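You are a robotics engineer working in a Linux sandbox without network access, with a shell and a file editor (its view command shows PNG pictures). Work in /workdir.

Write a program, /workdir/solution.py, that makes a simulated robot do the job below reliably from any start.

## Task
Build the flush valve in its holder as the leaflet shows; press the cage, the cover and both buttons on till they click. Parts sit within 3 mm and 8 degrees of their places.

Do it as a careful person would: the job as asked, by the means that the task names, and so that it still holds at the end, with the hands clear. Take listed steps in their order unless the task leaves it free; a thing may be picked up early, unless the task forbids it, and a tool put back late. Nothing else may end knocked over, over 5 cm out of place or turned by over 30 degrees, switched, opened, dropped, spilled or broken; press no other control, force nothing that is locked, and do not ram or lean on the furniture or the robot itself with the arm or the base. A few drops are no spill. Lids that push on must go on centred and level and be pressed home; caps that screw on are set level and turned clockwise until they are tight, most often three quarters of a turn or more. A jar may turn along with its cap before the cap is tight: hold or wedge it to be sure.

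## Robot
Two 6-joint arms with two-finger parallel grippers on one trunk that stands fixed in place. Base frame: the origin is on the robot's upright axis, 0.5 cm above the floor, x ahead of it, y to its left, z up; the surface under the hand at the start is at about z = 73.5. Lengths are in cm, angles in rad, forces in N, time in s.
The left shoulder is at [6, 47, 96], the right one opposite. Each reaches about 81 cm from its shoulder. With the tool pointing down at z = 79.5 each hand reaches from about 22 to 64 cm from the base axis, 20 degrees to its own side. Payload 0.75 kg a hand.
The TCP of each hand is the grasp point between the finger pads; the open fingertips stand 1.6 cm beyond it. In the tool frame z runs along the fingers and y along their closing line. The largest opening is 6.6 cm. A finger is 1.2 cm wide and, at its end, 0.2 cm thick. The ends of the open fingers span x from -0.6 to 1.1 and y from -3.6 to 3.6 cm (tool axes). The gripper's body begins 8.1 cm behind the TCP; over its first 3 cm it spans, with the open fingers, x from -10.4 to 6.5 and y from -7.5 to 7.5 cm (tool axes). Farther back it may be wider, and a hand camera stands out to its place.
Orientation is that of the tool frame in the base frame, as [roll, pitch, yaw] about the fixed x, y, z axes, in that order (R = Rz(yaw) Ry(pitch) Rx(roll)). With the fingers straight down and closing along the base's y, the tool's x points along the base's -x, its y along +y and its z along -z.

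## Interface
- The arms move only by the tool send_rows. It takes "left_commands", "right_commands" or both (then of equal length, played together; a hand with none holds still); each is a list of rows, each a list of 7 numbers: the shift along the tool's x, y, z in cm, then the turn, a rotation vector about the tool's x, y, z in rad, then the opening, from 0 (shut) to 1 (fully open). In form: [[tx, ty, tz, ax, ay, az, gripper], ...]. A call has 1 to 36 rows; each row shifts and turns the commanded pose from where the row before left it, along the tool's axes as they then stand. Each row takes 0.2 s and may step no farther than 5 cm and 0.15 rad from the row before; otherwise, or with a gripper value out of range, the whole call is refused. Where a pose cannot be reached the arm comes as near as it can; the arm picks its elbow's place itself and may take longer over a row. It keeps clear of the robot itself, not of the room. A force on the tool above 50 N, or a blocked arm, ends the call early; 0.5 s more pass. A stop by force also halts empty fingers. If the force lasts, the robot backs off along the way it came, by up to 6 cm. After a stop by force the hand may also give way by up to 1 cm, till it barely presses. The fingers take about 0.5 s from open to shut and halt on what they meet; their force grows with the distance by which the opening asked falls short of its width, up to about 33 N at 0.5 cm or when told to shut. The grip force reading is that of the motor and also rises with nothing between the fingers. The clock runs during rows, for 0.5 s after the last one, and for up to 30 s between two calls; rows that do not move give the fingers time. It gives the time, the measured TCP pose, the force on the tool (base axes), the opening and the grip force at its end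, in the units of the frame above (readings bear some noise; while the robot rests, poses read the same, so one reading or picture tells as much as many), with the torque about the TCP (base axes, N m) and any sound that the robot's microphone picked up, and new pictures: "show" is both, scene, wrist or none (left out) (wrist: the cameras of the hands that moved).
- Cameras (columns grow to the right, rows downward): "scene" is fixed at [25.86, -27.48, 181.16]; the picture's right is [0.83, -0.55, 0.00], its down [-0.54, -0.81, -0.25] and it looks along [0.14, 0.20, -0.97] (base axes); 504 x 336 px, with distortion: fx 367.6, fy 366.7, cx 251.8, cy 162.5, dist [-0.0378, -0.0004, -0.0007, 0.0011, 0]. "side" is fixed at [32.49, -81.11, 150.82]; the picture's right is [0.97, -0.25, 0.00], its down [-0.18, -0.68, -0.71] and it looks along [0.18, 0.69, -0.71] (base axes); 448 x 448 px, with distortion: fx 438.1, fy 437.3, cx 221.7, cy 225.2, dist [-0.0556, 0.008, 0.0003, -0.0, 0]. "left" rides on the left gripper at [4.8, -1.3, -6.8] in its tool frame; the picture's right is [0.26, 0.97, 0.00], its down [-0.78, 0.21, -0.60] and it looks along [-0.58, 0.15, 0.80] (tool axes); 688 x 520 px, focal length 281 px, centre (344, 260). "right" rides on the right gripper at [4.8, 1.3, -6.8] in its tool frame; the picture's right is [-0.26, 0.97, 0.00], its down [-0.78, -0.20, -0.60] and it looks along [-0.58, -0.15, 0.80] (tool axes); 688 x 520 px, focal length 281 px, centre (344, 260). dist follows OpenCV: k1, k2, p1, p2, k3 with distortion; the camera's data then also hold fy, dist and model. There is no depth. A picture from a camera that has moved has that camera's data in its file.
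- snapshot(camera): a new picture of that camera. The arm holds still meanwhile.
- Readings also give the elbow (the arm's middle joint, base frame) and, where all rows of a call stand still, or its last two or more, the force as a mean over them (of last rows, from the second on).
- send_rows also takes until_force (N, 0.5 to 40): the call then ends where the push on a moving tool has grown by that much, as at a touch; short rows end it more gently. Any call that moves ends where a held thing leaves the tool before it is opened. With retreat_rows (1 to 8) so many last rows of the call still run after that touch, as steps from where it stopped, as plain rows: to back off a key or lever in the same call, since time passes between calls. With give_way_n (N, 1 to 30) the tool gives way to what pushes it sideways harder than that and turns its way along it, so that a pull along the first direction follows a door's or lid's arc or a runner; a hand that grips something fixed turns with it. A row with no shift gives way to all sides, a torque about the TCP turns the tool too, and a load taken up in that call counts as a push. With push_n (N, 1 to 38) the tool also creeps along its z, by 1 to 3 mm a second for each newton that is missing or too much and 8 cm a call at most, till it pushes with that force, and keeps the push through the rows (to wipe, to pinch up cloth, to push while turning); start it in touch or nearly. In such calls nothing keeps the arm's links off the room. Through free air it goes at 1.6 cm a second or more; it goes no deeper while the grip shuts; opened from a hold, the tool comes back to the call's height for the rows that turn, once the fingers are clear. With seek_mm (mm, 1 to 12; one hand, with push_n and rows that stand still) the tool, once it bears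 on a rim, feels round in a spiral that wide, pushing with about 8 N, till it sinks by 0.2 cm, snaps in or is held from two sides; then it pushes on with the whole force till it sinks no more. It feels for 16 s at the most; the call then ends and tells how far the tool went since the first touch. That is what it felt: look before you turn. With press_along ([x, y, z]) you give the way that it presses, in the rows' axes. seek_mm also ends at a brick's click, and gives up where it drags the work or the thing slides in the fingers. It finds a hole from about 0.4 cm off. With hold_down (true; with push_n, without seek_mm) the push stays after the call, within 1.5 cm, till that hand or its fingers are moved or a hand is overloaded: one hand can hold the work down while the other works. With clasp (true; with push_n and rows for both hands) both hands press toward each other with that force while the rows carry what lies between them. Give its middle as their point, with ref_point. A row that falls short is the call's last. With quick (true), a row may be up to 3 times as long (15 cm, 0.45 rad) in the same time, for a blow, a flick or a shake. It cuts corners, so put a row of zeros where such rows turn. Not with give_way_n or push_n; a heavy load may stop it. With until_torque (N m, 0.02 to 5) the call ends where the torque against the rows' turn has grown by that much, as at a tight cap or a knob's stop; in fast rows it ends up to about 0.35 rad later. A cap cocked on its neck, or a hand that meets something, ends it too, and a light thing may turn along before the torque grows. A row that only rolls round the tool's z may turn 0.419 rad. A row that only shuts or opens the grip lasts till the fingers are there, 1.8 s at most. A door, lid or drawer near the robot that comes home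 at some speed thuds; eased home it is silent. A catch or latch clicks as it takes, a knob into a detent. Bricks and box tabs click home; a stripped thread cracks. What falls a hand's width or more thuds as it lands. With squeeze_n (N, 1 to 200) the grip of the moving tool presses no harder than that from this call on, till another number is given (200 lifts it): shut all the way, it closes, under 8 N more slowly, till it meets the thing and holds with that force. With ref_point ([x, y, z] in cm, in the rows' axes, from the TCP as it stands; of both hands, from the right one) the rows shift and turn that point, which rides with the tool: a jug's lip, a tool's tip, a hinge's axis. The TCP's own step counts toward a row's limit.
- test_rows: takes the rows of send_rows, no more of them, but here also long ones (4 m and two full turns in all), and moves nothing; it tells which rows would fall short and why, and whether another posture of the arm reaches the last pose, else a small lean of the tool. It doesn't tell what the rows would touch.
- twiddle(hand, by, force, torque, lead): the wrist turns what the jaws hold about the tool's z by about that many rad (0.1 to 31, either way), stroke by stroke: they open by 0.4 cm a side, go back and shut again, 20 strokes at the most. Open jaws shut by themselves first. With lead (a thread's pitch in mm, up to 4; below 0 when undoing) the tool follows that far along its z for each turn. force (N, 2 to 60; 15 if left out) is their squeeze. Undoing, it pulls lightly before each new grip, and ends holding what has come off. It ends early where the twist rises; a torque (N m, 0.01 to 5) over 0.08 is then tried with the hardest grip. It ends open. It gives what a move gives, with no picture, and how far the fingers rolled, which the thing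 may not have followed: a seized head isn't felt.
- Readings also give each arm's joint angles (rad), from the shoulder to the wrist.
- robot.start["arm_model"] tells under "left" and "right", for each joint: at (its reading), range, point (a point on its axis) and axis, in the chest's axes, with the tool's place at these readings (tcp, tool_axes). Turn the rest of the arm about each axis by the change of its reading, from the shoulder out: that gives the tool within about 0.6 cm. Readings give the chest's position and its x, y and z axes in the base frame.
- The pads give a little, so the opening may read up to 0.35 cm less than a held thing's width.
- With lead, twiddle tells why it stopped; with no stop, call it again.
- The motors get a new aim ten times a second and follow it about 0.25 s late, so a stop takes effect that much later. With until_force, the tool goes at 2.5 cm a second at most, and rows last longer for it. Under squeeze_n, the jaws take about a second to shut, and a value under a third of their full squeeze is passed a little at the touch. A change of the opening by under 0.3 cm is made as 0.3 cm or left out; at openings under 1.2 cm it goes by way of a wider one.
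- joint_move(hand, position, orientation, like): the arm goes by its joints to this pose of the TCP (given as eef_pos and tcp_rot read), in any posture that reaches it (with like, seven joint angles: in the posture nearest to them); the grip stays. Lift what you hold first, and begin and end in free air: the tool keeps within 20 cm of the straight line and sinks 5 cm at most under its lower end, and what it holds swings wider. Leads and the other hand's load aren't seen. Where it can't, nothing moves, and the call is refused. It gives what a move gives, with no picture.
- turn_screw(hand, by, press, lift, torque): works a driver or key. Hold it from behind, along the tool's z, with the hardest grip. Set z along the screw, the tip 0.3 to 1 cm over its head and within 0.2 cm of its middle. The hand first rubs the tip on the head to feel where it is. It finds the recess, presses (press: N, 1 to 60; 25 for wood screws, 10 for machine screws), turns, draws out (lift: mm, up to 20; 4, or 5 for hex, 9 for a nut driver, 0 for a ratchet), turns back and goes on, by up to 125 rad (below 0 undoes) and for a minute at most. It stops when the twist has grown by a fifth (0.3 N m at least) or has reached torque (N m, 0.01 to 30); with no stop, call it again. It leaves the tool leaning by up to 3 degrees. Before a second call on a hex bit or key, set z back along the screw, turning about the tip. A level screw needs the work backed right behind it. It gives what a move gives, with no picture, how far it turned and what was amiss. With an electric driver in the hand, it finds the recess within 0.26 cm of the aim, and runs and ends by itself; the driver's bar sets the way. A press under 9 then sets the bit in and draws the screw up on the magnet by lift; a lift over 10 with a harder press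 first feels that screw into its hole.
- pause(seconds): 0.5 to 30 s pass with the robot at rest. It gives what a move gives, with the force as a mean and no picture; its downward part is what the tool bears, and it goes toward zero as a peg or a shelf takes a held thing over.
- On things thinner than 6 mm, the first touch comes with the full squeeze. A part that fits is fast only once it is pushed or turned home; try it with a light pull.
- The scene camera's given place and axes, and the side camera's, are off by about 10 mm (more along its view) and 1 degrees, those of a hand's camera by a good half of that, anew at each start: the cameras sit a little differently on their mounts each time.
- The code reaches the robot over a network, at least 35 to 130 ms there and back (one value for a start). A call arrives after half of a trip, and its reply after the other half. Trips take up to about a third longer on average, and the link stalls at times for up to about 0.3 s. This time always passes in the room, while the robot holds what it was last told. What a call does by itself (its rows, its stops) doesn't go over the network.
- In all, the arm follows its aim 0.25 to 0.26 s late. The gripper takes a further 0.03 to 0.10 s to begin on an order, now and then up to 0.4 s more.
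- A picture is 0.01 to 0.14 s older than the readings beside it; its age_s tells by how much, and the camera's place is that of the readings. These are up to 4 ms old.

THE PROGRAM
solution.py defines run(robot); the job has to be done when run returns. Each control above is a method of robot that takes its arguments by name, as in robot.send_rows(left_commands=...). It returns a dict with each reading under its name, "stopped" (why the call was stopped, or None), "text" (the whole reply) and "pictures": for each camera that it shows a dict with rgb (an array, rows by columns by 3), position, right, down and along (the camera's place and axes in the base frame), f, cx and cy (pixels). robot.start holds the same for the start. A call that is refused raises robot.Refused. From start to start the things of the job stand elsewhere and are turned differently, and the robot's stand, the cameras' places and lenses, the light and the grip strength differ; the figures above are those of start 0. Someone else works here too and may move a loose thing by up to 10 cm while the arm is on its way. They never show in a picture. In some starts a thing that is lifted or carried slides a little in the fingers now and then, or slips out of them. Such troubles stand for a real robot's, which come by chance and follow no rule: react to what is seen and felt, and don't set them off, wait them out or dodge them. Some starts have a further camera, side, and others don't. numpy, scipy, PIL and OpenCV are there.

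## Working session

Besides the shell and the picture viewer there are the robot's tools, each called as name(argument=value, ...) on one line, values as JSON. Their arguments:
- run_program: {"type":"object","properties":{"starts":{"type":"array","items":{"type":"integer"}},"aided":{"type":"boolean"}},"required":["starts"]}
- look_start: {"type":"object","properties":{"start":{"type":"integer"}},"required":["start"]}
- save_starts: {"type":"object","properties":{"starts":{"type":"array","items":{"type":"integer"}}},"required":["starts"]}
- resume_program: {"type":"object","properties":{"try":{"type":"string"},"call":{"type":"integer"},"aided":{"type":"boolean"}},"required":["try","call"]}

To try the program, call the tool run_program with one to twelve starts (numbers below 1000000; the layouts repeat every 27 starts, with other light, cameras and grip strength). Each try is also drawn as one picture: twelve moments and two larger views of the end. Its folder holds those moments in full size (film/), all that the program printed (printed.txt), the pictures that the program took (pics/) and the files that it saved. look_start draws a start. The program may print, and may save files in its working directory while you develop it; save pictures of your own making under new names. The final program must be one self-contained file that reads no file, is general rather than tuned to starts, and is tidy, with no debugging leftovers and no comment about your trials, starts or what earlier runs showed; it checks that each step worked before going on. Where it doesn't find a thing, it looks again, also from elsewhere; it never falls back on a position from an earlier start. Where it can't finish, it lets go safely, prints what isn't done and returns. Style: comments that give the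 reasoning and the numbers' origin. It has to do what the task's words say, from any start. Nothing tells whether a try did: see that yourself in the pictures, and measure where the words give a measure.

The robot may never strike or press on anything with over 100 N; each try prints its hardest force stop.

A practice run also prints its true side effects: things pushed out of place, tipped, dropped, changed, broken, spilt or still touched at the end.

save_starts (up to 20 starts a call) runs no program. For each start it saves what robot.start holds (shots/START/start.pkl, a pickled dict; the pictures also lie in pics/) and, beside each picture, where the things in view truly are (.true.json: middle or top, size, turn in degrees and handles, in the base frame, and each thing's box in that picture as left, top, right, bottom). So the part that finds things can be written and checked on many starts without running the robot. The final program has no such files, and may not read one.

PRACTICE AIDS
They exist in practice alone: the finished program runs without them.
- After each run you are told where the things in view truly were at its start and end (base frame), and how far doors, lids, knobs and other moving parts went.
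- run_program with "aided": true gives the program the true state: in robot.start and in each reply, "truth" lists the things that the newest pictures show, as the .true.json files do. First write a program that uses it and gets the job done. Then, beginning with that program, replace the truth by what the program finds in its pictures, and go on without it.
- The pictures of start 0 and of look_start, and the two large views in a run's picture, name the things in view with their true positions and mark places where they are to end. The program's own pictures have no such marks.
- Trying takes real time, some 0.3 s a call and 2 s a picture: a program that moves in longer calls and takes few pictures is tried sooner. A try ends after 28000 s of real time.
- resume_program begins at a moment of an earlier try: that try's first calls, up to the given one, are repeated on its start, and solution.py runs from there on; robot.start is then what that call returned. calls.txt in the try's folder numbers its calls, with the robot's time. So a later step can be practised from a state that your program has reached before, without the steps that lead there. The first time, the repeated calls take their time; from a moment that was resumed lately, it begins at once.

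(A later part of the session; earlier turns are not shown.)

```bash
cd /workdir && wc -l src/*.py && cat src/k_fit.py
```

```text
   113 src/a_math.py
   167 src/b_shape.py
   203 src/c_view.py
   111 src/d_robot.py
   147 src/e_parts.py
   149 src/f_world.py
   332 src/g_sight.py
   285 src/h_plan.py
   223 src/i_arm.py
    81 src/j_scout.py
   205 src/k_fit.py
   253 src/l_job.py
  2269 total
from j_scout import *  #DEV


# ---------------------------------------------------------------------------
# Putting one held part in its place, with the other hand's camera watching.
# ---------------------------------------------------------------------------
def place_of(world, part):
    """Where a part belongs, going by where its host has come to sit."""
    T = world.pose(part.host) @ frame(part.place * world.scale)
    if part.host == "cage":
        # The cage has no direction of its own.
        T = T @ frame(R=rot_z(yaw_of(inverse(T) @ world.pose("seat"))))
    return T


def misfit(world, part):
    """Shift and turn from a part's place to where it is."""
    T = world.pose(part.name)
    return offset(part.turned_like(place_of(world, part), T), T)


def jostle(world):
    """The seat only lies on its gasket, so a touch may shift and rock it with all that it carries."""
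    if world.parent["seat"] == "holder":
        A = adjoint(frame(2.2 * UP))
        world.loosen("seat", A @ spread((0.05, 0.05, 0.01), 0.5 * DEG) @ A.T)


def check_spin(world, part, sights):
    """Makes sure of how a part in a hand or on the valve is turned round its axis."""
    name, parent, doubt = part.name, world.parent[part.name], spread(0.05, (DEG, DEG, 5 * DEG))
    poses = [world.value[name], *(world.value[name] @ part.false_spins)]
    merits = np.array([sum(s.guess(name, P, doubt, s.solids({name}), parent).merit for s in sights) for P in poses])
    # The right turn leads the wrong ones by 0.1 or more.
    if merits.max() > merits[0] + 0.06:
        note("spun", name, 15 * merits.argmax(), merits[0], merits.max())  #DEV
        world.put(name, poses[merits.argmax()], doubt, parent)
        for sight in sights:
            sight.follow(name)


class Fitting:
    def __init__(self, arm, part, move):
        self.arm, self.watcher, self.part, self.move, self.world = arm, arm.other, part, move, arm.world
        self.entries = np.array(part.entries) * self.world.scale
        # Below these heights it is sure to be in each lead-in.
        self.insides = np.maximum(self.entries - part.bite, 0.25)
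        self.planned_hold = inverse(arm.planner.grips(part)[move.grip])
        self.take_aim()

    def take_aim(self, guide=None):
        """Fixes the goal on the holder, so that it doesn't follow a host that the hand pushes aside."""
        world = self.world
        goal = self.part.turned_like(place_of(world, self.part), self.move.end)
        self.nose = self.part.nose * world.scale * bool(guide)
        if guide:
            top = apply(inverse(goal) @ world.pose(guide), SHAPES[guide].height * world.scale * UP)
            goal = goal @ frame((top - self.nose) * (1, 1, 0))
        self.goal = inverse(world.pose("holder")) @ goal

    @property
    def error(self):
        """Shift of the part's nose and turn of the part, from the goal."""
        T = self.world.pose(self.part.name)
        goal = self.part.turned_like(self.world.pose("holder") @ self.goal, T)
        return offset(goal @ frame(self.nose), T @ frame(self.nose))

    @property
    def height(self):
        return self.error[2]

    @property
    def clicked(self):
        return self.part.clicks and self.part.name in self.world.clicked

    @property
    def led(self):
        """Tight rubber leans as it is pushed; a hand that leant along would only cock it more."""
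        return self.part.rubber and self.part.tight and self.height < self.insides[0]

    def tool_for(self, height):
        world, part = self.world, self.part
        hold = world.value[part.name]
        if self.led:
            hold = about(apply(hold, part.shape.middle), self.planned_hold[:3, :3] @ hold[:3, :3].T) @ hold
        return world.pose("holder") @ self.goal @ frame(height * UP) @ inverse(hold)

    def look(self, shift=0.12, angle=2.5 * DEG, spin=False):
        """Both cameras see how the part sits in the hand, given about how far it may have slid and pivoted."""
        arm = self.arm
        e0 = self.error  #DEV
        clear = [arm.check_hold(shift, angle), self.part.name in self.watcher.look().seen]
        # Rubber bends in the grip, and then matches its model less well.
        if not any(clear) and not self.part.rubber:
            raise Setback("it doesn't show clearly in the hand")
        if spin:
            check_spin(self.world, self.part, (arm.sight, self.watcher.sight))
        note("error", *(e / np.repeat([.1, DEG], 3) for e in (e0, self.error)))  #DEV
        pivoted = length(offset(self.planned_hold, self.world.value[self.part.name])[3:])
        room = hand_shapes(arm.gap)[2].distance(self.tool_for(0.8)[None], arm.planner.obstacles())[0]
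        if pivoted > (8 if room < 0 and not self.led else 25) * DEG:
            raise Setback("it has turned too far in the fingers")

    def ease_and_look(self):
        self.arm.slide(self.arm.pose, push=0)
        jostle(self.world)
        self.look()

    def square(self, within):
        return length(self.error[:2]) < within and length(self.error[3:]) < 5 * DEG

    def bring(self):
        """Brings the watcher to its post and, unless it is on its way in already, the part over its place."""
        world, part, arm, watcher = self.world, self.part, self.arm, self.watcher
        entry, end = self.entries[0], self.move.end
        busy = [raised(end, h) @ inverse(world.value[part.name]) for h in (entry, 0, entry + 2.5, entry + 6.5)]
        post = arm.planner.vantage(
            watcher.side, end[:3, 3] + UP * (0.6 * entry + 0.3 * part.shape.height), UP, (16, 19, 22, 26, 31, 37), (30, 40, 20, 10),
            busy + [backed_off(busy[1])], apply(raised(end, entry), part.shape.skin[::3]))
        watcher.opening = 1.0
        early = post is not None and arm.planner.arm_gaps(watcher.side, watcher.joints_for(post)).min() > 6
        early = early and watcher.try_move(post)
        if not self.move.threaded:
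            arm.move_to(busy[2], margin=3 if early else 10)
        if post is not None and not early:
            if arm.planner.arm_gaps(watcher.side, watcher.joints_for(post)).min() < 3:
                watcher.park()
            watcher.try_move(post)
        self.look(spin=True)

    def sink(self, level, most, push=0, stride=0.8):
        """Lowers the part to a height or a click, pushing with up to most newtons. Gives the last push."""
        arm = self.arm
        for _ in range(50):
            before = self.height
            if before < level or self.clicked:
                break
            step = np.clip(before - max(level - 0.15, -0.1), 0.15, stride)
            arm.slide(self.tool_for(before - step), 0.4, push=push)
            note("sink", round(push), self.error / np.repeat([.1, DEG], 3), arm.reply[arm.side + "_force"], arm.gap)  #DEV
            lag = step - (before - self.height)
            stuck = lag > 0.7 * step
            if stuck and push >= most:
                break
            # An arm that lags bears down with about 6 N a cm, but also sideways; so its lag is
            # turned into a straight push for the next step, and slow going is met with short steps.
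            push = np.clip(push + 6 * (lag - 0.05) + 3 * stuck, 0, most)
            stride = np.clip(2 * (step - lag), 0.2, 0.8)
        return push

    def back_out(self, entry):
        self.arm.slide(raised(self.arm.pose, max(entry + 1.3 - self.height, 0.5)))
        jostle(self.world)

    def enter(self):
        """Gets the part past its lead-ins. The arm scatters by a millimetre, so it may take some tries."""
        arm, failures = self.arm, 0
        while self.height > self.insides[-1] and not self.clicked:
            k = np.argmax(self.height > self.insides)
            entry, inside, guide = self.entries[k], self.insides[k], None if k else self.part.guide
            depth = max(entry - 0.52, 0.18)
            self.take_aim(guide)
            self.sink(entry + 1, 8)
            self.look(0.05, 1.5 * DEG, spin=failures > 0)
            self.take_aim(guide)
            arm.settle(self.tool_for(min(entry + 0.35, self.height)), apply(self.world.value[self.part.name], self.nose), 0.1)
            self.sink(depth, 4)
            self.ease_and_look()
            # If it is stuck although centred, the fit is a tight one and wants a firm push.
            if self.height > inside and self.square(0.1 + 0.02 * failures):
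                self.sink(depth - 0.05, 14 + 4 * failures, push=6, stride=0.2)
                self.ease_and_look()
            if self.height > inside and not self.clicked:
                failures += 1
                if failures > 5:
                    raise Setback("it doesn't go in")
                self.back_out(entry)

    def press_home(self, forces):
        """Presses in rounds, each harder, and looks between them: the part may have slid in the fingers."""
        part, arm = self.part, self.arm
        for most in forces:
            self.take_aim()
            # Under a hard push the pads and the gasket give by up to 3 mm.
            push = self.sink(-0.35 if part.clicks else 0.12, most, stride=0.25 if part.tight else 0.8)
            if not part.clicks and self.height < 0.12:
                arm.slide(self.tool_for(self.height - 0.15), push=push + 3)
            self.ease_and_look()
            if self.clicked or not part.clicks and self.height < 0.17:
                return
            if part.clicks and not self.square(0.15):
                # Drawn back a little, a jammed part comes free and can be squared up.
                arm.slide(self.tool_for(self.height + 0.4), push=0)

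    def run(self):
        self.bring()
        if self.move.threaded and abs(self.error[5]) > 10 * DEG and not self.clicked:
            self.back_out(self.entries[0])
        self.enter()
        if self.move.threaded or self.part.tight and not self.part.rubber:
            self.press_home((20, 28, HARDEST_PUSH, HARDEST_PUSH))
        else:
            # A loose part that hangs is mostly just wedged by the hand, and drops home once it
            # is let go. Tight rubber stays where it is, and can then be taken with flat fingers.
            self.press_home((14 if self.part.tight else 10,))
```

```bash
cd /workdir && cat src/h_plan.py
```

```text
from g_sight import *  #DEV


# ---------------------------------------------------------------------------
# Planning: which hand takes a part how, where it changes its grip, from where
# the other hand watches, and the way through the air.
# ---------------------------------------------------------------------------
OTHER = {"left": "right", "right": "left"}
# Costs are in the units of strain(); setting a part down and taking it again is worth this many.
REGRIP = 2.0
# A part this near to its place's axis is on its way in, or lies on its lead-in.
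OVER_PLACE = 1.5
# The line of sight, in a hand's camera, through the half of its picture that the fingers leave free.
BESIDE_FINGERS = unit(np.array([0, -0.42, 1]))
Move = collections.namedtuple("Move", "side grip end final threaded")


def crowding(distance, least, ample):
    """0 with ample room, 1 at the least that will do, infinite below."""
    return np.where(distance < least, np.inf, (np.maximum(ample - distance, 0) / (ample - least)) ** 2)


def backed_off(T, share=1.0):
    """A tool pose on the way to or from a grip: up, and back along the fingers."""
    return raised(T @ frame(-4 * share * UP), 3 * share)


def lowest(poses, points):
    """The heights of a frame's points over the table, for a stack of its poses."""
    return poses[..., 2, :3] @ points.T + poses[..., 2, 3:]


class Planner:
    def __init__(self, world):
        self.world = world
        self.table = []

    def obstacles(self, without=()):
        """Surface points of the things that aren't in a hand."""
        world = self.world
        return np.concatenate([np.empty((0, 3))] + [
            apply(world.pose(name), SHAPES[name].skin * world.scale) for name in world.things
            if name not in without and world.parent[name] not in SHOULDER])

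    def arm_points(self, side):
        return np.concatenate([apply(T, shape.skin) for name, (shape, T, _) in self.world.solids().items()
                               if name.startswith(side) or self.world.parent.get(name) == side]
                              + [apply(self.world.pose(side), hand_shapes(WIDEST)[2].corners)])

    def bodies(self, side, q):
        """The shapes of hand and forearm, each with its poses at a stack of joint angles."""
        links = [self.world.pose(side + " shoulder") @ F for F in joint_frames(q + self.world.value[side + " offsets"])]
        return (hand_shapes(WIDEST)[2], links[5]), (LINK, links[2])

    def arm_room(self, side, q, points):
        return np.min([shape.distance(poses, points) for shape, poses in self.bodies(side, q)], 0)

    def arm_gaps(self, side, goal):
        """How far an arm stays from the other one, at each step of the direct way to some joint angles."""
        return self.arm_room(side, np.linspace(self.world.joints[side], goal, 15), self.arm_points(OTHER[side]))

    def body_room(self, side, tools, hand):
        """The hand must clear the robot's body both truly and by the readings, which the robot goes by."""
        return np.minimum(body_room(inverse(self.world.pose("robot")) @ tools, hand),
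                          body_room(SHOULDER[side] @ tool_at(self.world.joints_for(side, tools)), hand))

    def grips(self, part):
        """The tool in the part's frame, for each azimuth and tilt."""
        return frame(part.grip_points * self.world.scale, leaning(AZIMUTHS, TILTS)) @ frame(part.aside * self.world.scale - PAD)

    def opening(self, half_width):
        return min(2 * half_width * self.world.scale + 1.8, WIDEST)

    @functools.lru_cache(maxsize=None)
    def grip_costs(self, part):
        """Infinite where anything but the pads would touch the part."""
        costs, grips = np.full(AZIMUTHS.shape, np.inf), self.grips(part)
        for half_width in np.unique(part.half_widths):
            these = part.half_widths == half_width
            hand = hand_shapes(2 * half_width * self.world.scale + 0.6)[2]
            costs[these] = np.where(hand.distance(grips[these], part.shape.skin * self.world.scale) > 0.22, 0, np.inf)
        return costs + part.cocking

    def reach_costs(self, side, part, pose, obstacles=None, heights=(0.0,), push=0, askew=False):
        """The cost of each grip on a part at a pose, and at heights above it.

        push is a force that the joints must have room to aim for; askew allows any grip on a box.
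        """
        tools = pose @ self.grips(part)
        q = [self.world.joints_for(side, T) for T in (tools, raised(tools, heights[-1]), backed_off(tools))]
        costs = self.grip_costs(part) + np.max(strain(np.array(q)), 0)
        costs += crowding(HIGHEST[1] - (q[0] - push * levers(q[0]) / STIFFNESS)[..., 1], 2 * DEG, 6 * DEG) if push else 0
        costs += 3 * part.askew + part.half_widths if askew else np.where(part.askew, np.inf, 0)
        # With the camera on top the hand hides the work from the other one.
        costs += 0.5 * (tools[..., 2, 0] > 0.2)
        for half_width in np.unique(part.half_widths):
            hand = hand_shapes(self.opening(half_width))[2]
            these = (part.half_widths == half_width) & np.isfinite(costs)
            # Only the fingertips may come close to the table; the grip is then taken a little higher.
            room, tips = lowest(tools[these], hand.corners), hand.corners[:, 2] > 1
            costs[these] += 0.3 * crowding(room[:, tips].min(-1), -0.1, 0.3) + crowding(room[:, ~tips].min(-1), 0.8, 3)
            these &= np.isfinite(costs)
            costs[these] += 2 * crowding(np.min([self.body_room(side, backed_off(tools[these], share), hand)
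                                                 for share in (0, 0.6, 1.2)], 0), 0.4, 2)
            these &= np.isfinite(costs)
            if obstacles is not None and these.any():
                near = obstacles[length(obstacles - pose[:3, 3]) < 26]
                shut = hand_shapes(2 * half_width * self.world.scale)[2]
                room = ([shut.distance(raised(tools[these], h), near) for h in heights]
                        + [hand.distance(backed_off(raised(tools[these], heights[0]), s), near) for s in (0, 0.4, 1)])
                costs[these] += 2.5 * crowding(np.min(room, 0), 0, 2.5) + 12 * crowding(np.min(room, 0), 0, 0.4)
                if push:
                    # Fingers that come to rest on a neighbour take the push off the part.
                    costs[these] += 1.5 * (shut.distance(raised(tools[these], -0.25), near) < 0)
        return costs

    def free_spots(self, part):
        """Roomy places on the table to set a part down: near either arm, and between them."""
        spots = np.stack(np.meshgrid(np.arange(26, 56, 2.0), np.arange(-40, 41, 2.0)), -1).reshape(-1, 2)
        known = ConvexHull(self.table).equations
        spots = spots[np.max(spots @ known[:, :2].T + known[:, 2], 1) < 0]
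        others = self.obstacles((part.name,))[::3, :2]
        room = np.array([length(others - spot).min() for spot in spots])
        room -= length((part.shape.skin - part.shape.middle)[:, :2]).max()
        picks = {int(np.argmax(np.minimum(room, 7) - 0.25 * length(spots - wish) - 99 * (room < 2)))
                 for wish in ((30, 0), (36, 12), (36, -12), (38, 26), (38, -26))}
        return spots[[k for k in picks if room[k] >= 2]]

    def next_move(self, part, goal, penalties):
        """The first leg of the cheapest way to the goal: side, grip, and where that leg ends.

        It ends at the goal itself, or where the part is set down to be taken differently. If no
        way is found, it is fetched nearer and turned toward upright; that leg's end is left open.
        """
        world, sides = self.world, list(SHOULDER)
        obstacles = self.obstacles((part.name,))

        def costs(pose, *more, **options):
            return np.array([self.reach_costs(side, part, pose, *more, **options) for side in sides])

        if part.reversible:
            # Of a lying part's two like ends, the one nearer to the robot is to go up.
            T = world.pose(part.name)
            nearest = min((S[:3, 3] for S in SHOULDER.values()), key=lambda p: length(p - T[:3, 3]))
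            if T[:3, 2] @ (nearest - T[:3, 3]) < 0:
                world.relabel(part.name, about(part.shape.middle * world.scale, rot_x(np.pi)))
        T = world.pose(part.name)
        start = costs(T, obstacles) + penalties
        # A part that is on its way in is pushed on as it sits; it is neither turned nor set down.
        threaded = not world.loose(part.name) and length(offset(goal, T)[:2]) < OVER_PLACE
        goal = part.turned_like(goal, T) if threaded else goal
        # Fitting needs more care than fetching. Turns that leave the part looking the same will do.
        exact = 1.5 * costs(goal, obstacles, np.linspace(0.8, part.entries[0] + 2.5, 3), HARDEST_PUSH * part.tight)
        # A hand that comes from the other arm's side leaves that one little room to watch.
        fingers = (goal @ self.grips(part))[..., :2, 2]
        exact += [np.maximum(fingers @ unit((goal - SHOULDER[OTHER[side]])[:2, 3]), 0) ** 2 for side in sides]
        turns = np.arange(0, len(AZIMUTHS), len(AZIMUTHS) // (1 if threaded else part.folds or len(AZIMUTHS)))
        turned = np.array([np.roll(exact, -k, 1) for k in turns])
        stops = []
        if not threaded and np.min(start + turned.min(0)) > start.min() + exact.min() + REGRIP:
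            # It may be set down upright or, if it lies on its side, on that side again.
            rests = [np.eye(3)] + [T[:3, :3]] * bool(world.loose(part.name) and abs(T[2, 2]) < 0.5)
            stops = [part.resting(rot_z(yaw) @ rest, spot, world.scale) for spot in self.free_spots(part)
                     for rest in rests for yaw in np.arange(12) * 30 * DEG]
        tables, checked = [costs(T) for T in stops], set()
        while True:
            # Cost to go for each grip, over up to three stops; obstacles are only checked on the best route.
            layers = [turned.min(0)]
            for _ in range(3 if stops else 0):
                layers.append(np.min([c + np.min(c + layers[-1]) + REGRIP for c in tables], 0))
            depth, *grip = np.unravel_index(np.argmin(start + layers), np.shape(layers))
            first = grip = tuple(grip)
            if not np.isfinite(start[first] + layers[depth][first]):
                # Near the table the tool tilts 45 degrees either way; the rest of a grip's tilt stays with the part.
                start = costs(T, obstacles, askew=True) + penalties
                start += 15 * np.maximum(np.abs(TILTS - 5 * DEG) - 45 * DEG, 0)
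                side, *grip = np.unravel_index(start.argmin(), start.shape)
                note("plan", part.name, sides[side], "askew", AZIMUTHS[tuple(grip)] / DEG, "tilt", TILTS[tuple(grip)] / DEG, start.min(), exact.min())  #DEV
                return None if threaded or np.isinf(start.min()) else Move(sides[side], tuple(grip), None, False, False)
            route = []
            for layer in layers[:depth][::-1]:
                route.append(int(np.argmin([c[grip] + np.min(c + layer) for c in tables])))
                grip = np.unravel_index(np.argmin(tables[route[-1]] + layer), layer.shape)
            if checked.issuperset(route):
                break
            for k in set(route) - checked:
                tables[k] = costs(stops[k], obstacles)
            checked.update(route)
        note("plan", part.name, sides[first[0]], "tilt", round(TILTS[first[1:]] / DEG), "stops", depth, "costs", start[first], layers[depth][first])  #DEV
        end = stops[route[0]] if route else goal @ frame(R=rot_z(AZIMUTHS[turns[turned[(slice(None), *first)].argmin()], 0]))
        return Move(sides[first[0]], first[1:], end, not route, threaded)

    def refuge(self, side, part):
        """Where over the table a hand can let go of its part, so that it comes to rest as upright as can be."""
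        world, hand = self.world, hand_shapes(self.world.gap[side] + 1.8)[2]
        grip, leans = inverse(world.value[part.name]), np.arange(-180, 180, 2.5) * DEG
        # The part leans round the pads' closing line.
        turns = rot_y(leans) @ rot_z(np.arctan2(grip[0, 1], grip[1, 1]))
        poses = np.array([part.resting(R, np.zeros(2), world.scale) for R in turns])
        # Let go, it tips on as long as that lowers its centre of mass; 5 degrees are kept in hand.
        level = lowest(poses, part.shape.skin.mean(0)[None] * world.scale)[:, 0]
        ends = np.arange(len(leans))
        for _ in leans:
            ends = (ends + np.argmin([level.take(ends + k, mode="wrap") for k in (-1, 0, 1)], 0) - 1) % len(leans)
        tilt = np.max([np.roll(np.abs(leans[ends]), k) for k in (-2, 0, 2)], 0)
        drop = np.maximum(0.9 - lowest(poses @ grip, hand.corners[hand.corners[:, 2] < 1]).min(-1), 0)
        drop = np.maximum(drop, 0.1 - lowest(poses @ grip, hand.corners).min(-1))
        fall = drop + level - level[ends]
        costs = np.where((drop < 2) & (fall < 5), 3 * tilt + 0.7 * fall + 0.3 * np.abs(leans), np.inf)
        best = np.argsort(costs)[:np.isfinite(costs).sum()]
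        places = np.array([frame((*spot, 0), rot_z(yaw)) for spot in self.free_spots(part) for yaw in np.arange(24) * 15 * DEG])
        for k in best:
            options = places @ raised(poses[k], drop[k])
            tools = options @ grip
            room = np.minimum(hand.distance(tools, self.obstacles()), self.body_room(side, backed_off(tools, 0.5), hand) - 2)
            effort = strain(world.joints_for(side, tools)) + crowding(room, 0.4, 2.5)
            if effort.min() < 2:
                return options[effort.argmin()]
        return None

    def vantage(self, side, point, ray, distances, slopes, busy=(), watched=None):
        """A tool pose from which the hand's camera sees a point along one of its rays.

        slopes are the tool's tilts to try, in degrees; busy are poses that the other hand will take.
        """
        world = self.world
        slopes = np.multiply(slopes, DEG)
        bearing = np.arctan2(*(point - world.pose(side + " shoulder")[:3, 3])[1::-1])
        azimuth, tilt, distance = (a.ravel() for a in np.meshgrid(bearing + np.arange(-75, 76, 15) * DEG, slopes, distances))
        mount = world.value[side + " camera"]
        tools = frame(point, leaning(azimuth, tilt)) @ frame(-mount[:3, 3] - np.outer(distance, mount[:3, :3] @ ray))
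        hand = hand_shapes(WIDEST)[2]
        costs = strain(world.joints_for(side, tools)) + 0.1 * distance + 0.5 * np.abs(tilt - slopes[0])
        costs += crowding(np.min([hand.distance(tools, self.obstacles()), lowest(tools, hand.corners).min(-1),
                                  self.body_room(side, tools, hand)], 0), 2.5, 5)
        solids = [solid for name, solid in world.solids().items() if name in PARTS and world.loose(name)]
        if len(busy):
            other = np.concatenate([apply(T, shape.skin) for shape, poses in self.bodies(
                OTHER[side], world.joints_for(OTHER[side], np.array(busy))) for T in poses])
            free = np.isfinite(costs)
            costs[free] += crowding(self.arm_room(side, world.joints_for(side, tools[free]), other), 4, 7)
            # Two views tell most when they cross squarely.
            costs += 1.5 * (unit(tools[:, :2, 1]) @ unit(busy[0][:2, 1])) ** 2
            solids += [(shape, busy[0], 1) for shape in hand_shapes(world.gap[OTHER[side]])[:2]]
        for k in np.flatnonzero(np.isfinite(costs)) if watched is not None else ():
            back = inverse(tools[k] @ mount)
            costs[k] += 4 * np.mean(first_hit([(s, back @ T, scale) for s, T, scale in solids], apply(back, watched))[0] < 0.9)
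        return tools[costs.argmin()] if np.isfinite(costs.min()) else None

    def way(self, side, goal):
        """Joint angles from here to a goal, if it is free: all turn evenly, and the shoulder lifts the hand over things."""
        world, start = self.world, self.world.joints[side]
        count = 3 + int(np.max(np.abs(goal - start) * (60, 60, 45, 15, 20, 10)) / 2.5)
        lifts = np.arange(16) * 0.04
        q = np.linspace(start, goal, count)[:, None] - np.outer(lifts, np.eye(6)[1])
        tools = world.tool_at(side, q.reshape(-1, 6))
        things, arm = self.obstacles(), self.arm_points(OTHER[side])
        bodies = [(hand_shapes(max(world.gap[side], 0))[2], tools)]
        for name in world.things:
            if world.parent[name] == side:
                skin = SHAPES[name].skin * world.scale
                bodies.append((Shape(BLACK, blocks=[block(*zip(skin.min(0), skin.max(0)))]), tools @ world.value[name]))
        room = np.min([[shape.distance(T, things), shape.distance(T, arm) - 2, lowest(T, shape.corners).min(-1),
                        body_room(inverse(world.pose("robot")) @ T, shape)]
                       for shape, T in bodies], (0, 1)).reshape(count, -1)
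        toll = 1 + lifts + 3 * np.maximum(3.5 - room, 0) ** 3
        # Cheapest path through the grid of progress and lift; climbing passes every lift on the way.
        level = np.arange(len(lifts))
        total, choices = np.where(level == 0, 0, np.inf), []
        for column in toll:
            summed = np.cumsum(column) - column / 2
            options = total + np.abs(summed[:, None] - summed) + (column[:, None] + column) / 2
            choices.append(options.argmin(1))
            total = options.min(1)
        cells, leave = [], 0
        for k in range(count - 1, -1, -1):
            enter = choices[k][leave]
            cells += [(k, j) for j in np.linspace(leave, enter, abs(enter - leave) + 1).astype(int)]
            leave = enter
        index = tuple(np.transpose(cells[::-1]))
        # It may begin or end in a tight spot, as long as that doesn't get tighter.
        room, tight = room[index], room[index] < 0.2
        excused = [np.cumprod(tight[::way] & (room[::way] > room[::way][0] - 0.5))[::way] for way in (1, -1)]
        if room.min() < 1.5: note("travel room", room.min(), room[0], room[-1])  #DEV
        return None if np.any(tight & ~np.any(excused, 0)) else q[index]
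```

```bash
cd /workdir && cat src/l_job.py src/e_parts.py
```

```text
from k_fit import *  #DEV


# ---------------------------------------------------------------------------
# The job: fetch, fit, check; after a setback, look afresh and go on.
# ---------------------------------------------------------------------------
class Lost(Exception):
    """The job can't go on."""


class Job:
    def __init__(self, robot):
        self.robot, self.world = robot, World()
        self.planner = Planner(self.world)
        self.arms = {}
        for side in SHOULDER:
            self.arms[side] = Arm(robot, self.planner, self.arms, side)
        self.scout = Scout(self.world, self.planner, self.arms)
        self.fitted = set()
        self.penalties = collections.defaultdict(lambda: np.zeros((len(SHOULDER), *TILTS.shape)))

    def sits_right(self, part):
        """The task allows 3 mm and 8 degrees; a little of that is kept for the measurement."""
        if self.world.parent[part.name] != part.carrier or part.clicks and part.name not in self.world.clicked:
            return False
        error = misfit(self.world, part)
        return length(error[:3]) < 0.27 and length(error[3:]) < 7 * DEG

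    def shun(self, part, move):
        """Makes a grip that failed, and those like it, dearer for the next plan."""
        unlike = np.hypot(wrap(AZIMUTHS - AZIMUTHS[move.grip]) / 2, wrap(TILTS - TILTS[move.grip])) / (12 * DEG)
        self.penalties[part.name][list(SHOULDER).index(move.side)] += np.exp(-unlike ** 2)

    def approach(self, part):
        """Plans a grip and brings the open hand before the part, until a close look agrees with the plan."""
        world, planner = self.world, self.planner
        for _ in range(6):
            if not self.scout.find({part.name}):
                raise Lost("it is nowhere to be seen")
            move = planner.next_move(part, place_of(world, part), self.penalties[part.name])
            if move is None:
                for arm, T in self.scout.closer(world.pose(part.name)[:3, 3], 20):
                    arm.move_to(T)
                    arm.look(search=True).confirm(part)
                raise Setback("no grip reaches it")
            arm, before = self.arms[move.side], world.pose(part.name)
            arm.opening = planner.opening(part.half_widths[move.grip]) / WIDEST
            arm.move_to(backed_off(before @ planner.grips(part)[move.grip], 1.2))
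            arm.look(search=True).confirm(part)
            change = offset(before, part.turned_like(world.pose(part.name), before))
            if part.name not in world.missing and length(change * (1, 1, 1, 5, 5, 5)) < 1.2:
                return arm, move
            note("moved", part.name in world.missing, change)  #DEV
        raise Setback("it doesn't show clearly")

    def pick(self, arm, part, grip):
        world = self.world
        hold, width = self.planner.grips(part)[grip], 2 * part.half_widths[grip] * world.scale
        start = world.pose(part.name)

        def target():
            tool = part.turned_like(world.pose(part.name), start) @ hold
            return raised(tool, max(0.15 - lowest(tool, hand_shapes(arm.gap)[0].corners).min(), 0))

        arm.slide(backed_off(target(), 0.45), 1.5)
        arm.settle(backed_off(target(), 0.4), within=0.2)
        arm.slide(target(), 0.6)
        arm.look()
        if part.name in world.missing or length(offset(arm.pose, target())[:3]) > 1:
            arm.slide(backed_off(arm.pose), 1.2)
            raise Setback("it isn't between the fingers")
        arm.settle(target(), within=0.12)
        # Rubber is held lightly, so that it stays round; 200 lifts the limit.
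        arm.shut(10 if part.rubber else 200)
        note("gap", arm.gap, "expected", width, arm.reply[arm.side + "_gripper_force"])  #DEV
        # The pads give by up to 3.5 mm. A box that is taken askew turns toward the pads.
        if not (1.0 if part.askew[grip] else width - 0.5) < arm.gap < width + 0.3:
            arm.set_gap(width + 1.8)
            arm.slide(backed_off(arm.pose), 1.2)
            world.missing.add(part.name)
            raise Setback("the fingers missed it")
        # Closing has brought it to the middle between the pads, and square to them.
        held = inverse(arm.pose) @ part.turned_like(world.pose(part.name), start)
        point = apply(held @ hold, PAD)
        across = held[:3, :3] @ hold[:3, 1] if part.boxy else unit((0, 1, 0) - held[1, 2] * held[:3, 2])
        held = frame((0, -point[1], 0)) @ about(point, swing(across, (0, 1, 0))) @ held
        world.put(part.name, held, np.zeros((6, 6)), arm.side)
        world.handled.add(part.name)

    def set_down(self, arm, part, T=None):
        """Puts a held part on the table, at the pose T or wherever it is left most upright."""
        world = self.world
        T = self.planner.refuge(arm.side, part) if T is None else T
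        if T is None:
            raise Setback("there is no room to put it down")
        arm.move_to(raised(T, 4) @ inverse(world.value[part.name]))
        arm.check_hold(0.1, 2 * DEG)
        tool = part.turned_like(T, world.pose(part.name)) @ inverse(world.value[part.name])
        arm.slide(raised(tool, 0.7))
        arm.settle(raised(tool, 0.5), within=0.2)
        arm.slide(raised(tool, -0.1), 0.3, push=1)
        arm.let_go(None)
        if min(length(rest[2] - R[2]) for rest in part.rests for R in T[:3, :3] @ rot_z(part.spins)) > 0.15:
            # It was let go leaning, and has tipped onto one face or another.
            return self.write_off(part.name)
        T = part.resting(T[:3, :3], apply(T, part.shape.middle * world.scale), world.scale)
        world.put(part.name, T, world.footing(part, T, 0.4, 6 * DEG))

    def write_off(self, name):
        self.world.hand_over(name, None)
        self.world.missing.add(name)
        self.world.clicked.discard(name)

    def spot_on_valve(self, part):
        """Looks for a part that was let go over its place; it may have slid down, tipped or fallen off."""
        world, name = self.world, part.name
        last, entry = world.value[name], part.entries[0] * world.scale
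        T = inverse(world.pose(part.carrier)) @ part.turned_like(place_of(world, part), world.pose(name))
        doubt = spread((0.08, 0.08, 0.2), (2 * DEG, 2 * DEG, 3 * DEG))
        world.put(name, last, doubt, part.carrier)
        jostle(world)
        sights = [arm.look() for arm in self.arms.values()]
        slid = [last, *(T @ frame(np.outer(np.arange(0, entry + 0.4, 0.4), UP)))]
        tipped = [T @ frame(entry * UP, turn(rot_z(azimuth * DEG)[0] * tilt * DEG))
                  for tilt in (12, 24, 36) for azimuth in range(0, 360, 30)]
        merit = max(sight.fits[name].merit for sight in sights)
        for poses, doubt in ((slid, 4 * doubt), (tipped, spread(0.5, 7 * DEG))):
            if merit < 0.6:
                fits = [[sight.guess(name, P, doubt, sight.solids({name}), part.carrier) for sight in sights] for P in poses]
                merits = np.array([[fit.merit for fit in pair] for pair in fits])
                note("choose", merits.max(1) * 10)  #DEV
                # Most likely it has stayed where it was.
                merits[0] += 0.1 * (poses is slid)
                k, best = np.unravel_index(merits.argmax(), merits.shape)
                if merits[k, best] > merit:
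                    merit = merits[k, best]
                    world.put(name, poses[k] @ nudge(fits[k][best].step), doubt, part.carrier)
                    for sight in (sights[best], sights[1 - best]):
                        sight.follow(name)
        check_spin(world, part, sights)
        note("placed", np.array([s.fits[name].merit * 10 for s in sights]), misfit(world, part) / np.repeat([.1, DEG], 3))  #DEV
        if merit < 0.5:
            self.write_off(name)

    def advance(self, part):
        """Takes a part once, and fits it or sets it down for a better grip."""
        arm, move = self.approach(part)
        try:
            self.pick(arm, part, move.grip)
        except Setback:
            self.shun(part, move)
            raise
        if not move.threaded:
            arm.slide(raised(arm.pose, 3.5))
        arm.check_hold(0.12, 3 * DEG)
        if not move.final:
            return self.set_down(arm, part, move.end)
        Fitting(arm, part, move).run()
        arm.let_go(part.carrier)
        self.spot_on_valve(part)

    def recover(self):
        """Empties both hands: what is on its way in stays there, anything else goes back on the table."""
        world = self.world
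        for arm in self.arms.values():
            if arm.held:
                part = PARTS[arm.held]
                error = misfit(world, part)
                over_place = length(error[:2]) < OVER_PLACE
                if arm.gripping and not (over_place and error[2] < part.entries[0] * world.scale - part.bite + 0.15):
                    with contextlib.suppress(Blocked):
                        arm.slide(raised(arm.pose, 2))
                    self.set_down(arm, part)
                elif over_place:
                    arm.let_go(part.carrier)
                    self.spot_on_valve(part)
                else:
                    arm.let_go(None)
                    self.write_off(part.name)

    def complete(self, part):
        """Works on one part until it sits right; tells whether it does."""
        self.world.in_work = part.name
        self.fitted.discard(part.name)
        note("==", part.name)  #DEV
        for tries_left in range(9, -1, -1):
            try:
                self.recover()
                if self.sits_right(part):
                    self.fitted.add(part.name)
                    return True
                if tries_left:
                    self.advance(part)
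            except Lost as reason:
                print(f"{part.name}: {reason}")
                return False
            except Exception as setback:    # Whatever the trouble, a fresh look is the way on.
                print(f"{part.name}: {setback}")
                if not isinstance(setback, Setback): note(traceback.format_exc())  #DEV
                note("SETBACK", part.name, setback)  #DEV
        return False

    def inspect(self, parts):
        """A last look from either side at parts that are still in the open and may have been nudged."""
        world, sights = self.world, []
        for part in parts:
            world.loosen(part.name, spread(0.05, DEG))
        for arm in self.arms.values():
            post = self.planner.vantage(arm.side, world.pose("cover")[:3, 3], BESIDE_FINGERS, (20, 24), (30, 20, 40))
            if post is not None:
                arm.opening = 1.0
                arm.move_to(post, margin=4)
                sights.append(arm.look())
        for name in (part.name for part in parts):
            fits = [sight.fits[name] for sight in sights if sight.fits[name].amount > 40]
            note("inspect", name, np.array([fit.merit * 10 for fit in fits]), misfit(world, PARTS[name]) / np.repeat([.1, DEG], 3))  #DEV
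            if fits and max(fit.support for fit in fits) < 0.3:
                self.write_off(name)

    def build(self, steps):
        self.scout.survey(self.robot.start)
        self.scout.find(set(PARTS))
        if "holder" in self.world.missing:
            raise Lost("the holder is nowhere to be seen")
        if all(self.complete(part) for part in steps):
            # The funnel and the buttons are the only parts that nothing holds down.
            self.inspect(steps[-3:])
            for part in steps[-3:]:
                self.complete(part)

    def finish(self):
        """Puts down whatever is held and draws both hands back; one may first have to make room for another."""
        steps = [self.recover] + [arm.park for arm in self.arms.values()]
        for _ in range(3):
            done = 0
            for step in steps:
                    step()
                    done += 1
            if done == len(steps):
                return


def run(robot):
    job, steps = Job(robot), list(PARTS.values())[1:]
    try:
        job.build(steps)
    except Exception as reason:    # The hands must be emptied and drawn back whatever went wrong.
        print(f"Stopped: {reason}")
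    finally:
        job.finish()
    left = [part.name for part in steps if part.name not in job.fitted]
    print("Not fitted: " + ", ".join(left) if left else "The valve is built.")
from d_robot import *  #DEV


# ---------------------------------------------------------------------------
# The kit. The proportions were measured in close-up pictures; its actual size
# is one common scale that the program measures anew. Each part's frame has z
# along the valve's axis, from the part's foot, and x toward the overflow pipe.
# ---------------------------------------------------------------------------
WHITE, GREY, CHROME = (190, 190, 182), (115, 115, 122), (120, 120, 115)
PIPE_X = 5.15
LUGS = (-0.94, 1.29)


def button(half_width, dot):
    """A box with a bevelled top. The dot on it and the pocket below stand proud, so that their edges count."""
    xs, ys = np.outer((half_width, 1.66), (-1, 1))
    bevel = np.array([0.07, -0.07])
    return Shape(CHROME, [(0, ring(0, dot, 1.3, 1.43))],
                 [block(xs, ys, (0, 1.29)), block(xs, ys, (1.29, 1.39), tuple(xs + bevel), tuple(ys + bevel)),
                  block((-0.46, 0.46), (-0.93, 0.93), (-0.001, 0.1))], spacing=0.15, shiny=True)


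SHAPES = {
    "holder": Shape(
        (60, 60, 64), [(0, [(2.23, 0.6), (3.43, 0.6), (3.43, 3.65), (3.15, 3.65), (3.15, 3.33), (2.23, 3.33)])],
        [block((-5.61, 9.58), (-4.62, 4.62), (0, 0.6)), block((3.93, 6.47), (-2.15, 2.15), (0.6, 4.31))]
        + [block((4.3, 6.1), (1.72, 2.17), (4.31, 5.21), top_ys=(2.08, 2.17)) * (1, side, 1) for side in (1, -1)],
        spacing=0.35, shiny=True),
    "gasket": Shape((28, 28, 28), [(0, ring(2.23, 2.97, 0, 0.8))]),
    "seat": Shape(
        WHITE,
        [(0, [(1.79, 0), (2.08, 0), (2.08, 2.19), (2.97, 2.19), (2.97, 2.59), (2.16, 2.59), (2.16, 3.06),
              (2.01, 3.23), (1.79, 3.23)]),
         (0, [(0, 2.61), (0.39, 2.61), (0.39, 11.45), (0.2, 11.67), (0, 11.67)]),
         (PIPE_X, [(0, 2.24), (1.68, 2.24), (1.68, 4.67), (1.33, 4.67), (1.33, 2.65), (0, 2.65)])],
        [block((2.74, 3.75), (-0.96, 0.96), (2.17, 3.27)), block((-0.1, 0.1), (-1.8, 1.8), (1.81, 2.61))]),
    "seal": Shape((150, 40, 35), [(0, [(0.45, 0), (2.07, 0), (2.07, 0.27), (0.88, 0.27), (0.88, 1.11),
                                       (0.78, 1.21), (0.45, 1.21)])]),
    "tube": Shape(GREY, [(0, [(0.95, 0), (1.98, 0), (1.98, 1.09), (1.08, 1.09), (1.08, 7.12), (0.94, 7.26),
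                              (0.45, 7.26), (0.45, 1.0), (0.95, 1.0)])]),
    "green float": Shape((45, 120, 60), [(0, ring(1.14, 2.08, 0, 1.98, 0.13))]),
    "blue float": Shape((45, 85, 165), [(0, ring(1.14, 2.08, 0, 2.74, 0.13))]),
    "cage": Shape(
        WHITE, [(0, ring(2.23, 2.58, 0, 1.37)), (0, ring(2.23, 2.58, 6.14, 9.06))],
        [block((2.21, 2.50), (-0.60, 0.60), (1.27, 6.23), yaw=yaw * DEG) for yaw in (45, 135, 225, 315)]),
    "pipe": Shape(WHITE, [(0, ring(1.08, 1.28, 0, 12.08))]),
    "cover": Shape(
        GREY,
        [(0, [(0, 0), (2.16, 0), (2.16, 0.69), (2.65, 0.69), (2.65, 1.47), (2.56, 1.59), (0, 1.59)]),
         (PIPE_X, ring(1.37, 1.72, 0.81, 1.59))],
        [block((2.30, 3.73), (-0.88, 0.88), (0.81, 1.56))]
        + [block((x - 0.31, x + 0.31), (-0.79, 0.79), (1.59, 2.28), (x - 0.20, x + 0.20), (-0.79, 0.79)) for x in LUGS]),
    "funnel": Shape((35, 135, 130), [(0, [(1.40, 0), (1.56, 0), (1.56, 1.44), (2.07, 2.75), (1.81, 2.75),
                                          (1.29, 1.40), (1.08, 1.40), (1.08, 1.18), (1.40, 1.18)])]),
    "big button": button(1.15, 0.64),
    "small button": button(0.71, 0.34),
}

# Grips are tried from all these sides of a part and at all these tilts to its axis.
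AZIMUTHS, TILTS = np.meshgrid(np.arange(0, 360, 10) * DEG, np.arange(-180, 180, 5) * DEG, indexing="ij")


class Part:
    """What the leaflet and the part's shape say about handling it.

    host, place: the part that locates it, and where its origin lies in that part's frame.
    entries: heights above its place at which it meets a lead-in, from the top down.
    guide: the part that it meets first, if that one may stand a little off its host's axis.
    grips: heights and half widths at which the pads take it from its head's side and from its foot's.
    half_length: a box's half width along y.
    wall: how far from its axis it is taken, if it is too soft to be taken across.
    fit: whether it is "loose", "tight" or "clicks"; bite: how deep in a lead-in it is sure to be in.
    folds: how many times it looks the same in a turn (0: round); reversible: also upside down.
    """

    def __init__(self, name, host, place, entries, *grips, folds=0, reversible=False, fit="loose",
                 bite=0.45, wall=0.0, half_length=0.0, guide=None, rubber=False):
        self.name, self.shape, self.host, self.entries = name, SHAPES[name], host, entries
        self.place = np.array([place[0], 0.0, place[1]])
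        heights, half_widths = (np.where(np.abs(TILTS) < 92 * DEG, *ends) for ends in zip(grips[0], grips[-1]))
        self.grip_points, self.boxy = np.multiply.outer(heights, UP), half_length > 0
        # Every second tilt takes the wall on the other side.
        self.aside = np.outer((-1) ** np.arange(TILTS.shape[1]), (0, wall, 0))
        across_box = np.round(half_widths * np.abs(np.sin(AZIMUTHS)) + half_length * np.abs(np.cos(AZIMUTHS)), 2)
        self.half_widths = across_box if self.boxy else half_widths
        self.askew = self.boxy * np.round(np.abs(wrap(AZIMUTHS, 90 * DEG)), 2)
        self.folds, self.reversible, self.rubber = folds, reversible, rubber
        self.tight, self.clicks, self.bite = fit != "loose", fit == "clicks", bite
        # Lightly held rubber is pushed by the fingers' lowest corners, and cocks unless these lie on
        # its axis (at 45 degrees). Best of all, at 80 degrees, the fingers' edges lie flat on it.
        self.cocking = (rubber and self.tight) * ~np.isclose(TILTS, 80 * DEG) * (1.5 + 4 * np.abs(TILTS - 45 * DEG))
        # The point that has to meet the guide's axis.
        self.guide, self.nose = guide, np.array([PIPE_X * (guide == "pipe"), 0, 0])
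        self.spins = np.linspace(0, 2 * np.pi, folds or 24, endpoint=False)
        # A mostly round part matches a picture fairly well at any of these turns from the true one.
        self.false_spins = frame(R=rot_z(np.arange(15, 360 // folds if folds and not self.boxy else 0, 15) * DEG))
        self.carrier = "holder" if host == "holder" else "seat"

    def turned_like(self, T, other):
        """The pose T, turned as near to another as leaves the part looking the same."""
        yaw = yaw_of(inverse(T) @ other)
        return T @ frame(R=rot_z(yaw - (wrap(yaw, 2 * np.pi / self.folds) if self.folds else 0)))

    def rests(self):
        """The turns that lay it on each face it can rest on, upright first; its axis leans toward x."""
        points = self.shape.points - self.shape.skin.mean(0)
        faces = ConvexHull(points).equations
        downs = [-UP]
        for face in faces[np.argsort(-faces[:, 3])] if self.host else ():
            down = face[:3] * (1, 1, -1 if self.reversible and face[2] > 0 else 1)
            # It rests on a face of its hull if tipping it a little, whichever way, doesn't lower its middle.
            tipped = rot_z(np.arange(12) * 30 * DEG) @ rot_y(10 * DEG)[2] @ swing(UP, face[:3]).T
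            stable = np.all((points @ tipped.T).max(0) > -face[3] - 0.02)
            alike = rot_z(np.linspace(0, 2 * np.pi, (self.folds or 36) + 1)) @ down
            if stable and np.max(alike @ np.transpose(downs)) < np.cos(20 * DEG):
                downs.append(down)
        turns = [swing(down, -UP) for down in downs]
        return [R if abs(R[2, 2]) > 0.999 else rot_z(-np.arctan2(R[1, 2], R[0, 2])) @ R for R in turns]

    def attitudes(self, step):
        """For each face that it can rest on, its turns at every step of yaw that makes it look different."""
        for rest in self.rests:
            folds = (self.folds or 360) if abs(rest[2, 2]) > 0.999 else 1 + self.reversible
            yield rot_z(np.arange(0, 2 * np.pi / folds - 1e-6, step)) @ rest

    def resting(self, R, spot, scale):
        """Its pose when it lies on the table turned by R, with its middle over a spot."""
        middle = R @ self.shape.middle * scale
        return frame((*(spot[:2] - middle[:2]), -scale * np.min(self.shape.points @ R[2])), R)


# In the leaflet's order.
PARTS = {part.name: part for part in (
    Part("holder", None, (0, 0), (), (0, 0), folds=1),
    Part("gasket", "holder", (0, 3.5), (0.3,), (0.95, 0.4), reversible=True, wall=2.57, rubber=True),
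    Part("seat", "holder", (0, 2.19), (2.15, 1.15), (7.0, 0.39), (0.9, 2.08), folds=1, guide="gasket"),
    Part("seal", "seat", (0, 3.27), (8.4,), (1.23, 0.88), (0.1, 2.07), fit="tight", bite=0.15, rubber=True),
    Part("tube", "seat", (0, 3.68), (7.05,), (5.0, 1.08), (0.55, 1.98)),
    Part("green float", "tube", (0, 1.12), (6.15,), (1.3, 2.08), reversible=True),
    Part("blue float", "tube", (0, 3.11), (4.15,), (1.8, 2.08), reversible=True),
    Part("cage", "seat", (0, 2.61), (6.9, 0.7), (7.7, 2.57), (0.7, 2.57), folds=4, fit="clicks", guide="blue float"),
    Part("pipe", "seat", (PIPE_X, 2.6), (2.07,), (7.5, 1.28), reversible=True, fit="tight"),
    Part("cover", "cage", (0, 8.39), (2.87, 0.67), (1.4, 2.65), (1.0, 2.65), folds=1, fit="clicks", guide="pipe"),
    Part("funnel", "pipe", (0, 10.92), (1.16,), (2.6, 2.08), (0.6, 1.56)),
    Part("big button", "cover", (LUGS[0], 1.58), (0.68,), (1.0, 1.15), (0.45, 1.15), half_length=1.66, folds=2, fit="clicks"),
    Part("small button", "cover", (LUGS[1], 1.58), (0.68,), (1.0, 0.71), (0.45, 0.71), half_length=1.66, folds=2, fit="clicks"))}
```

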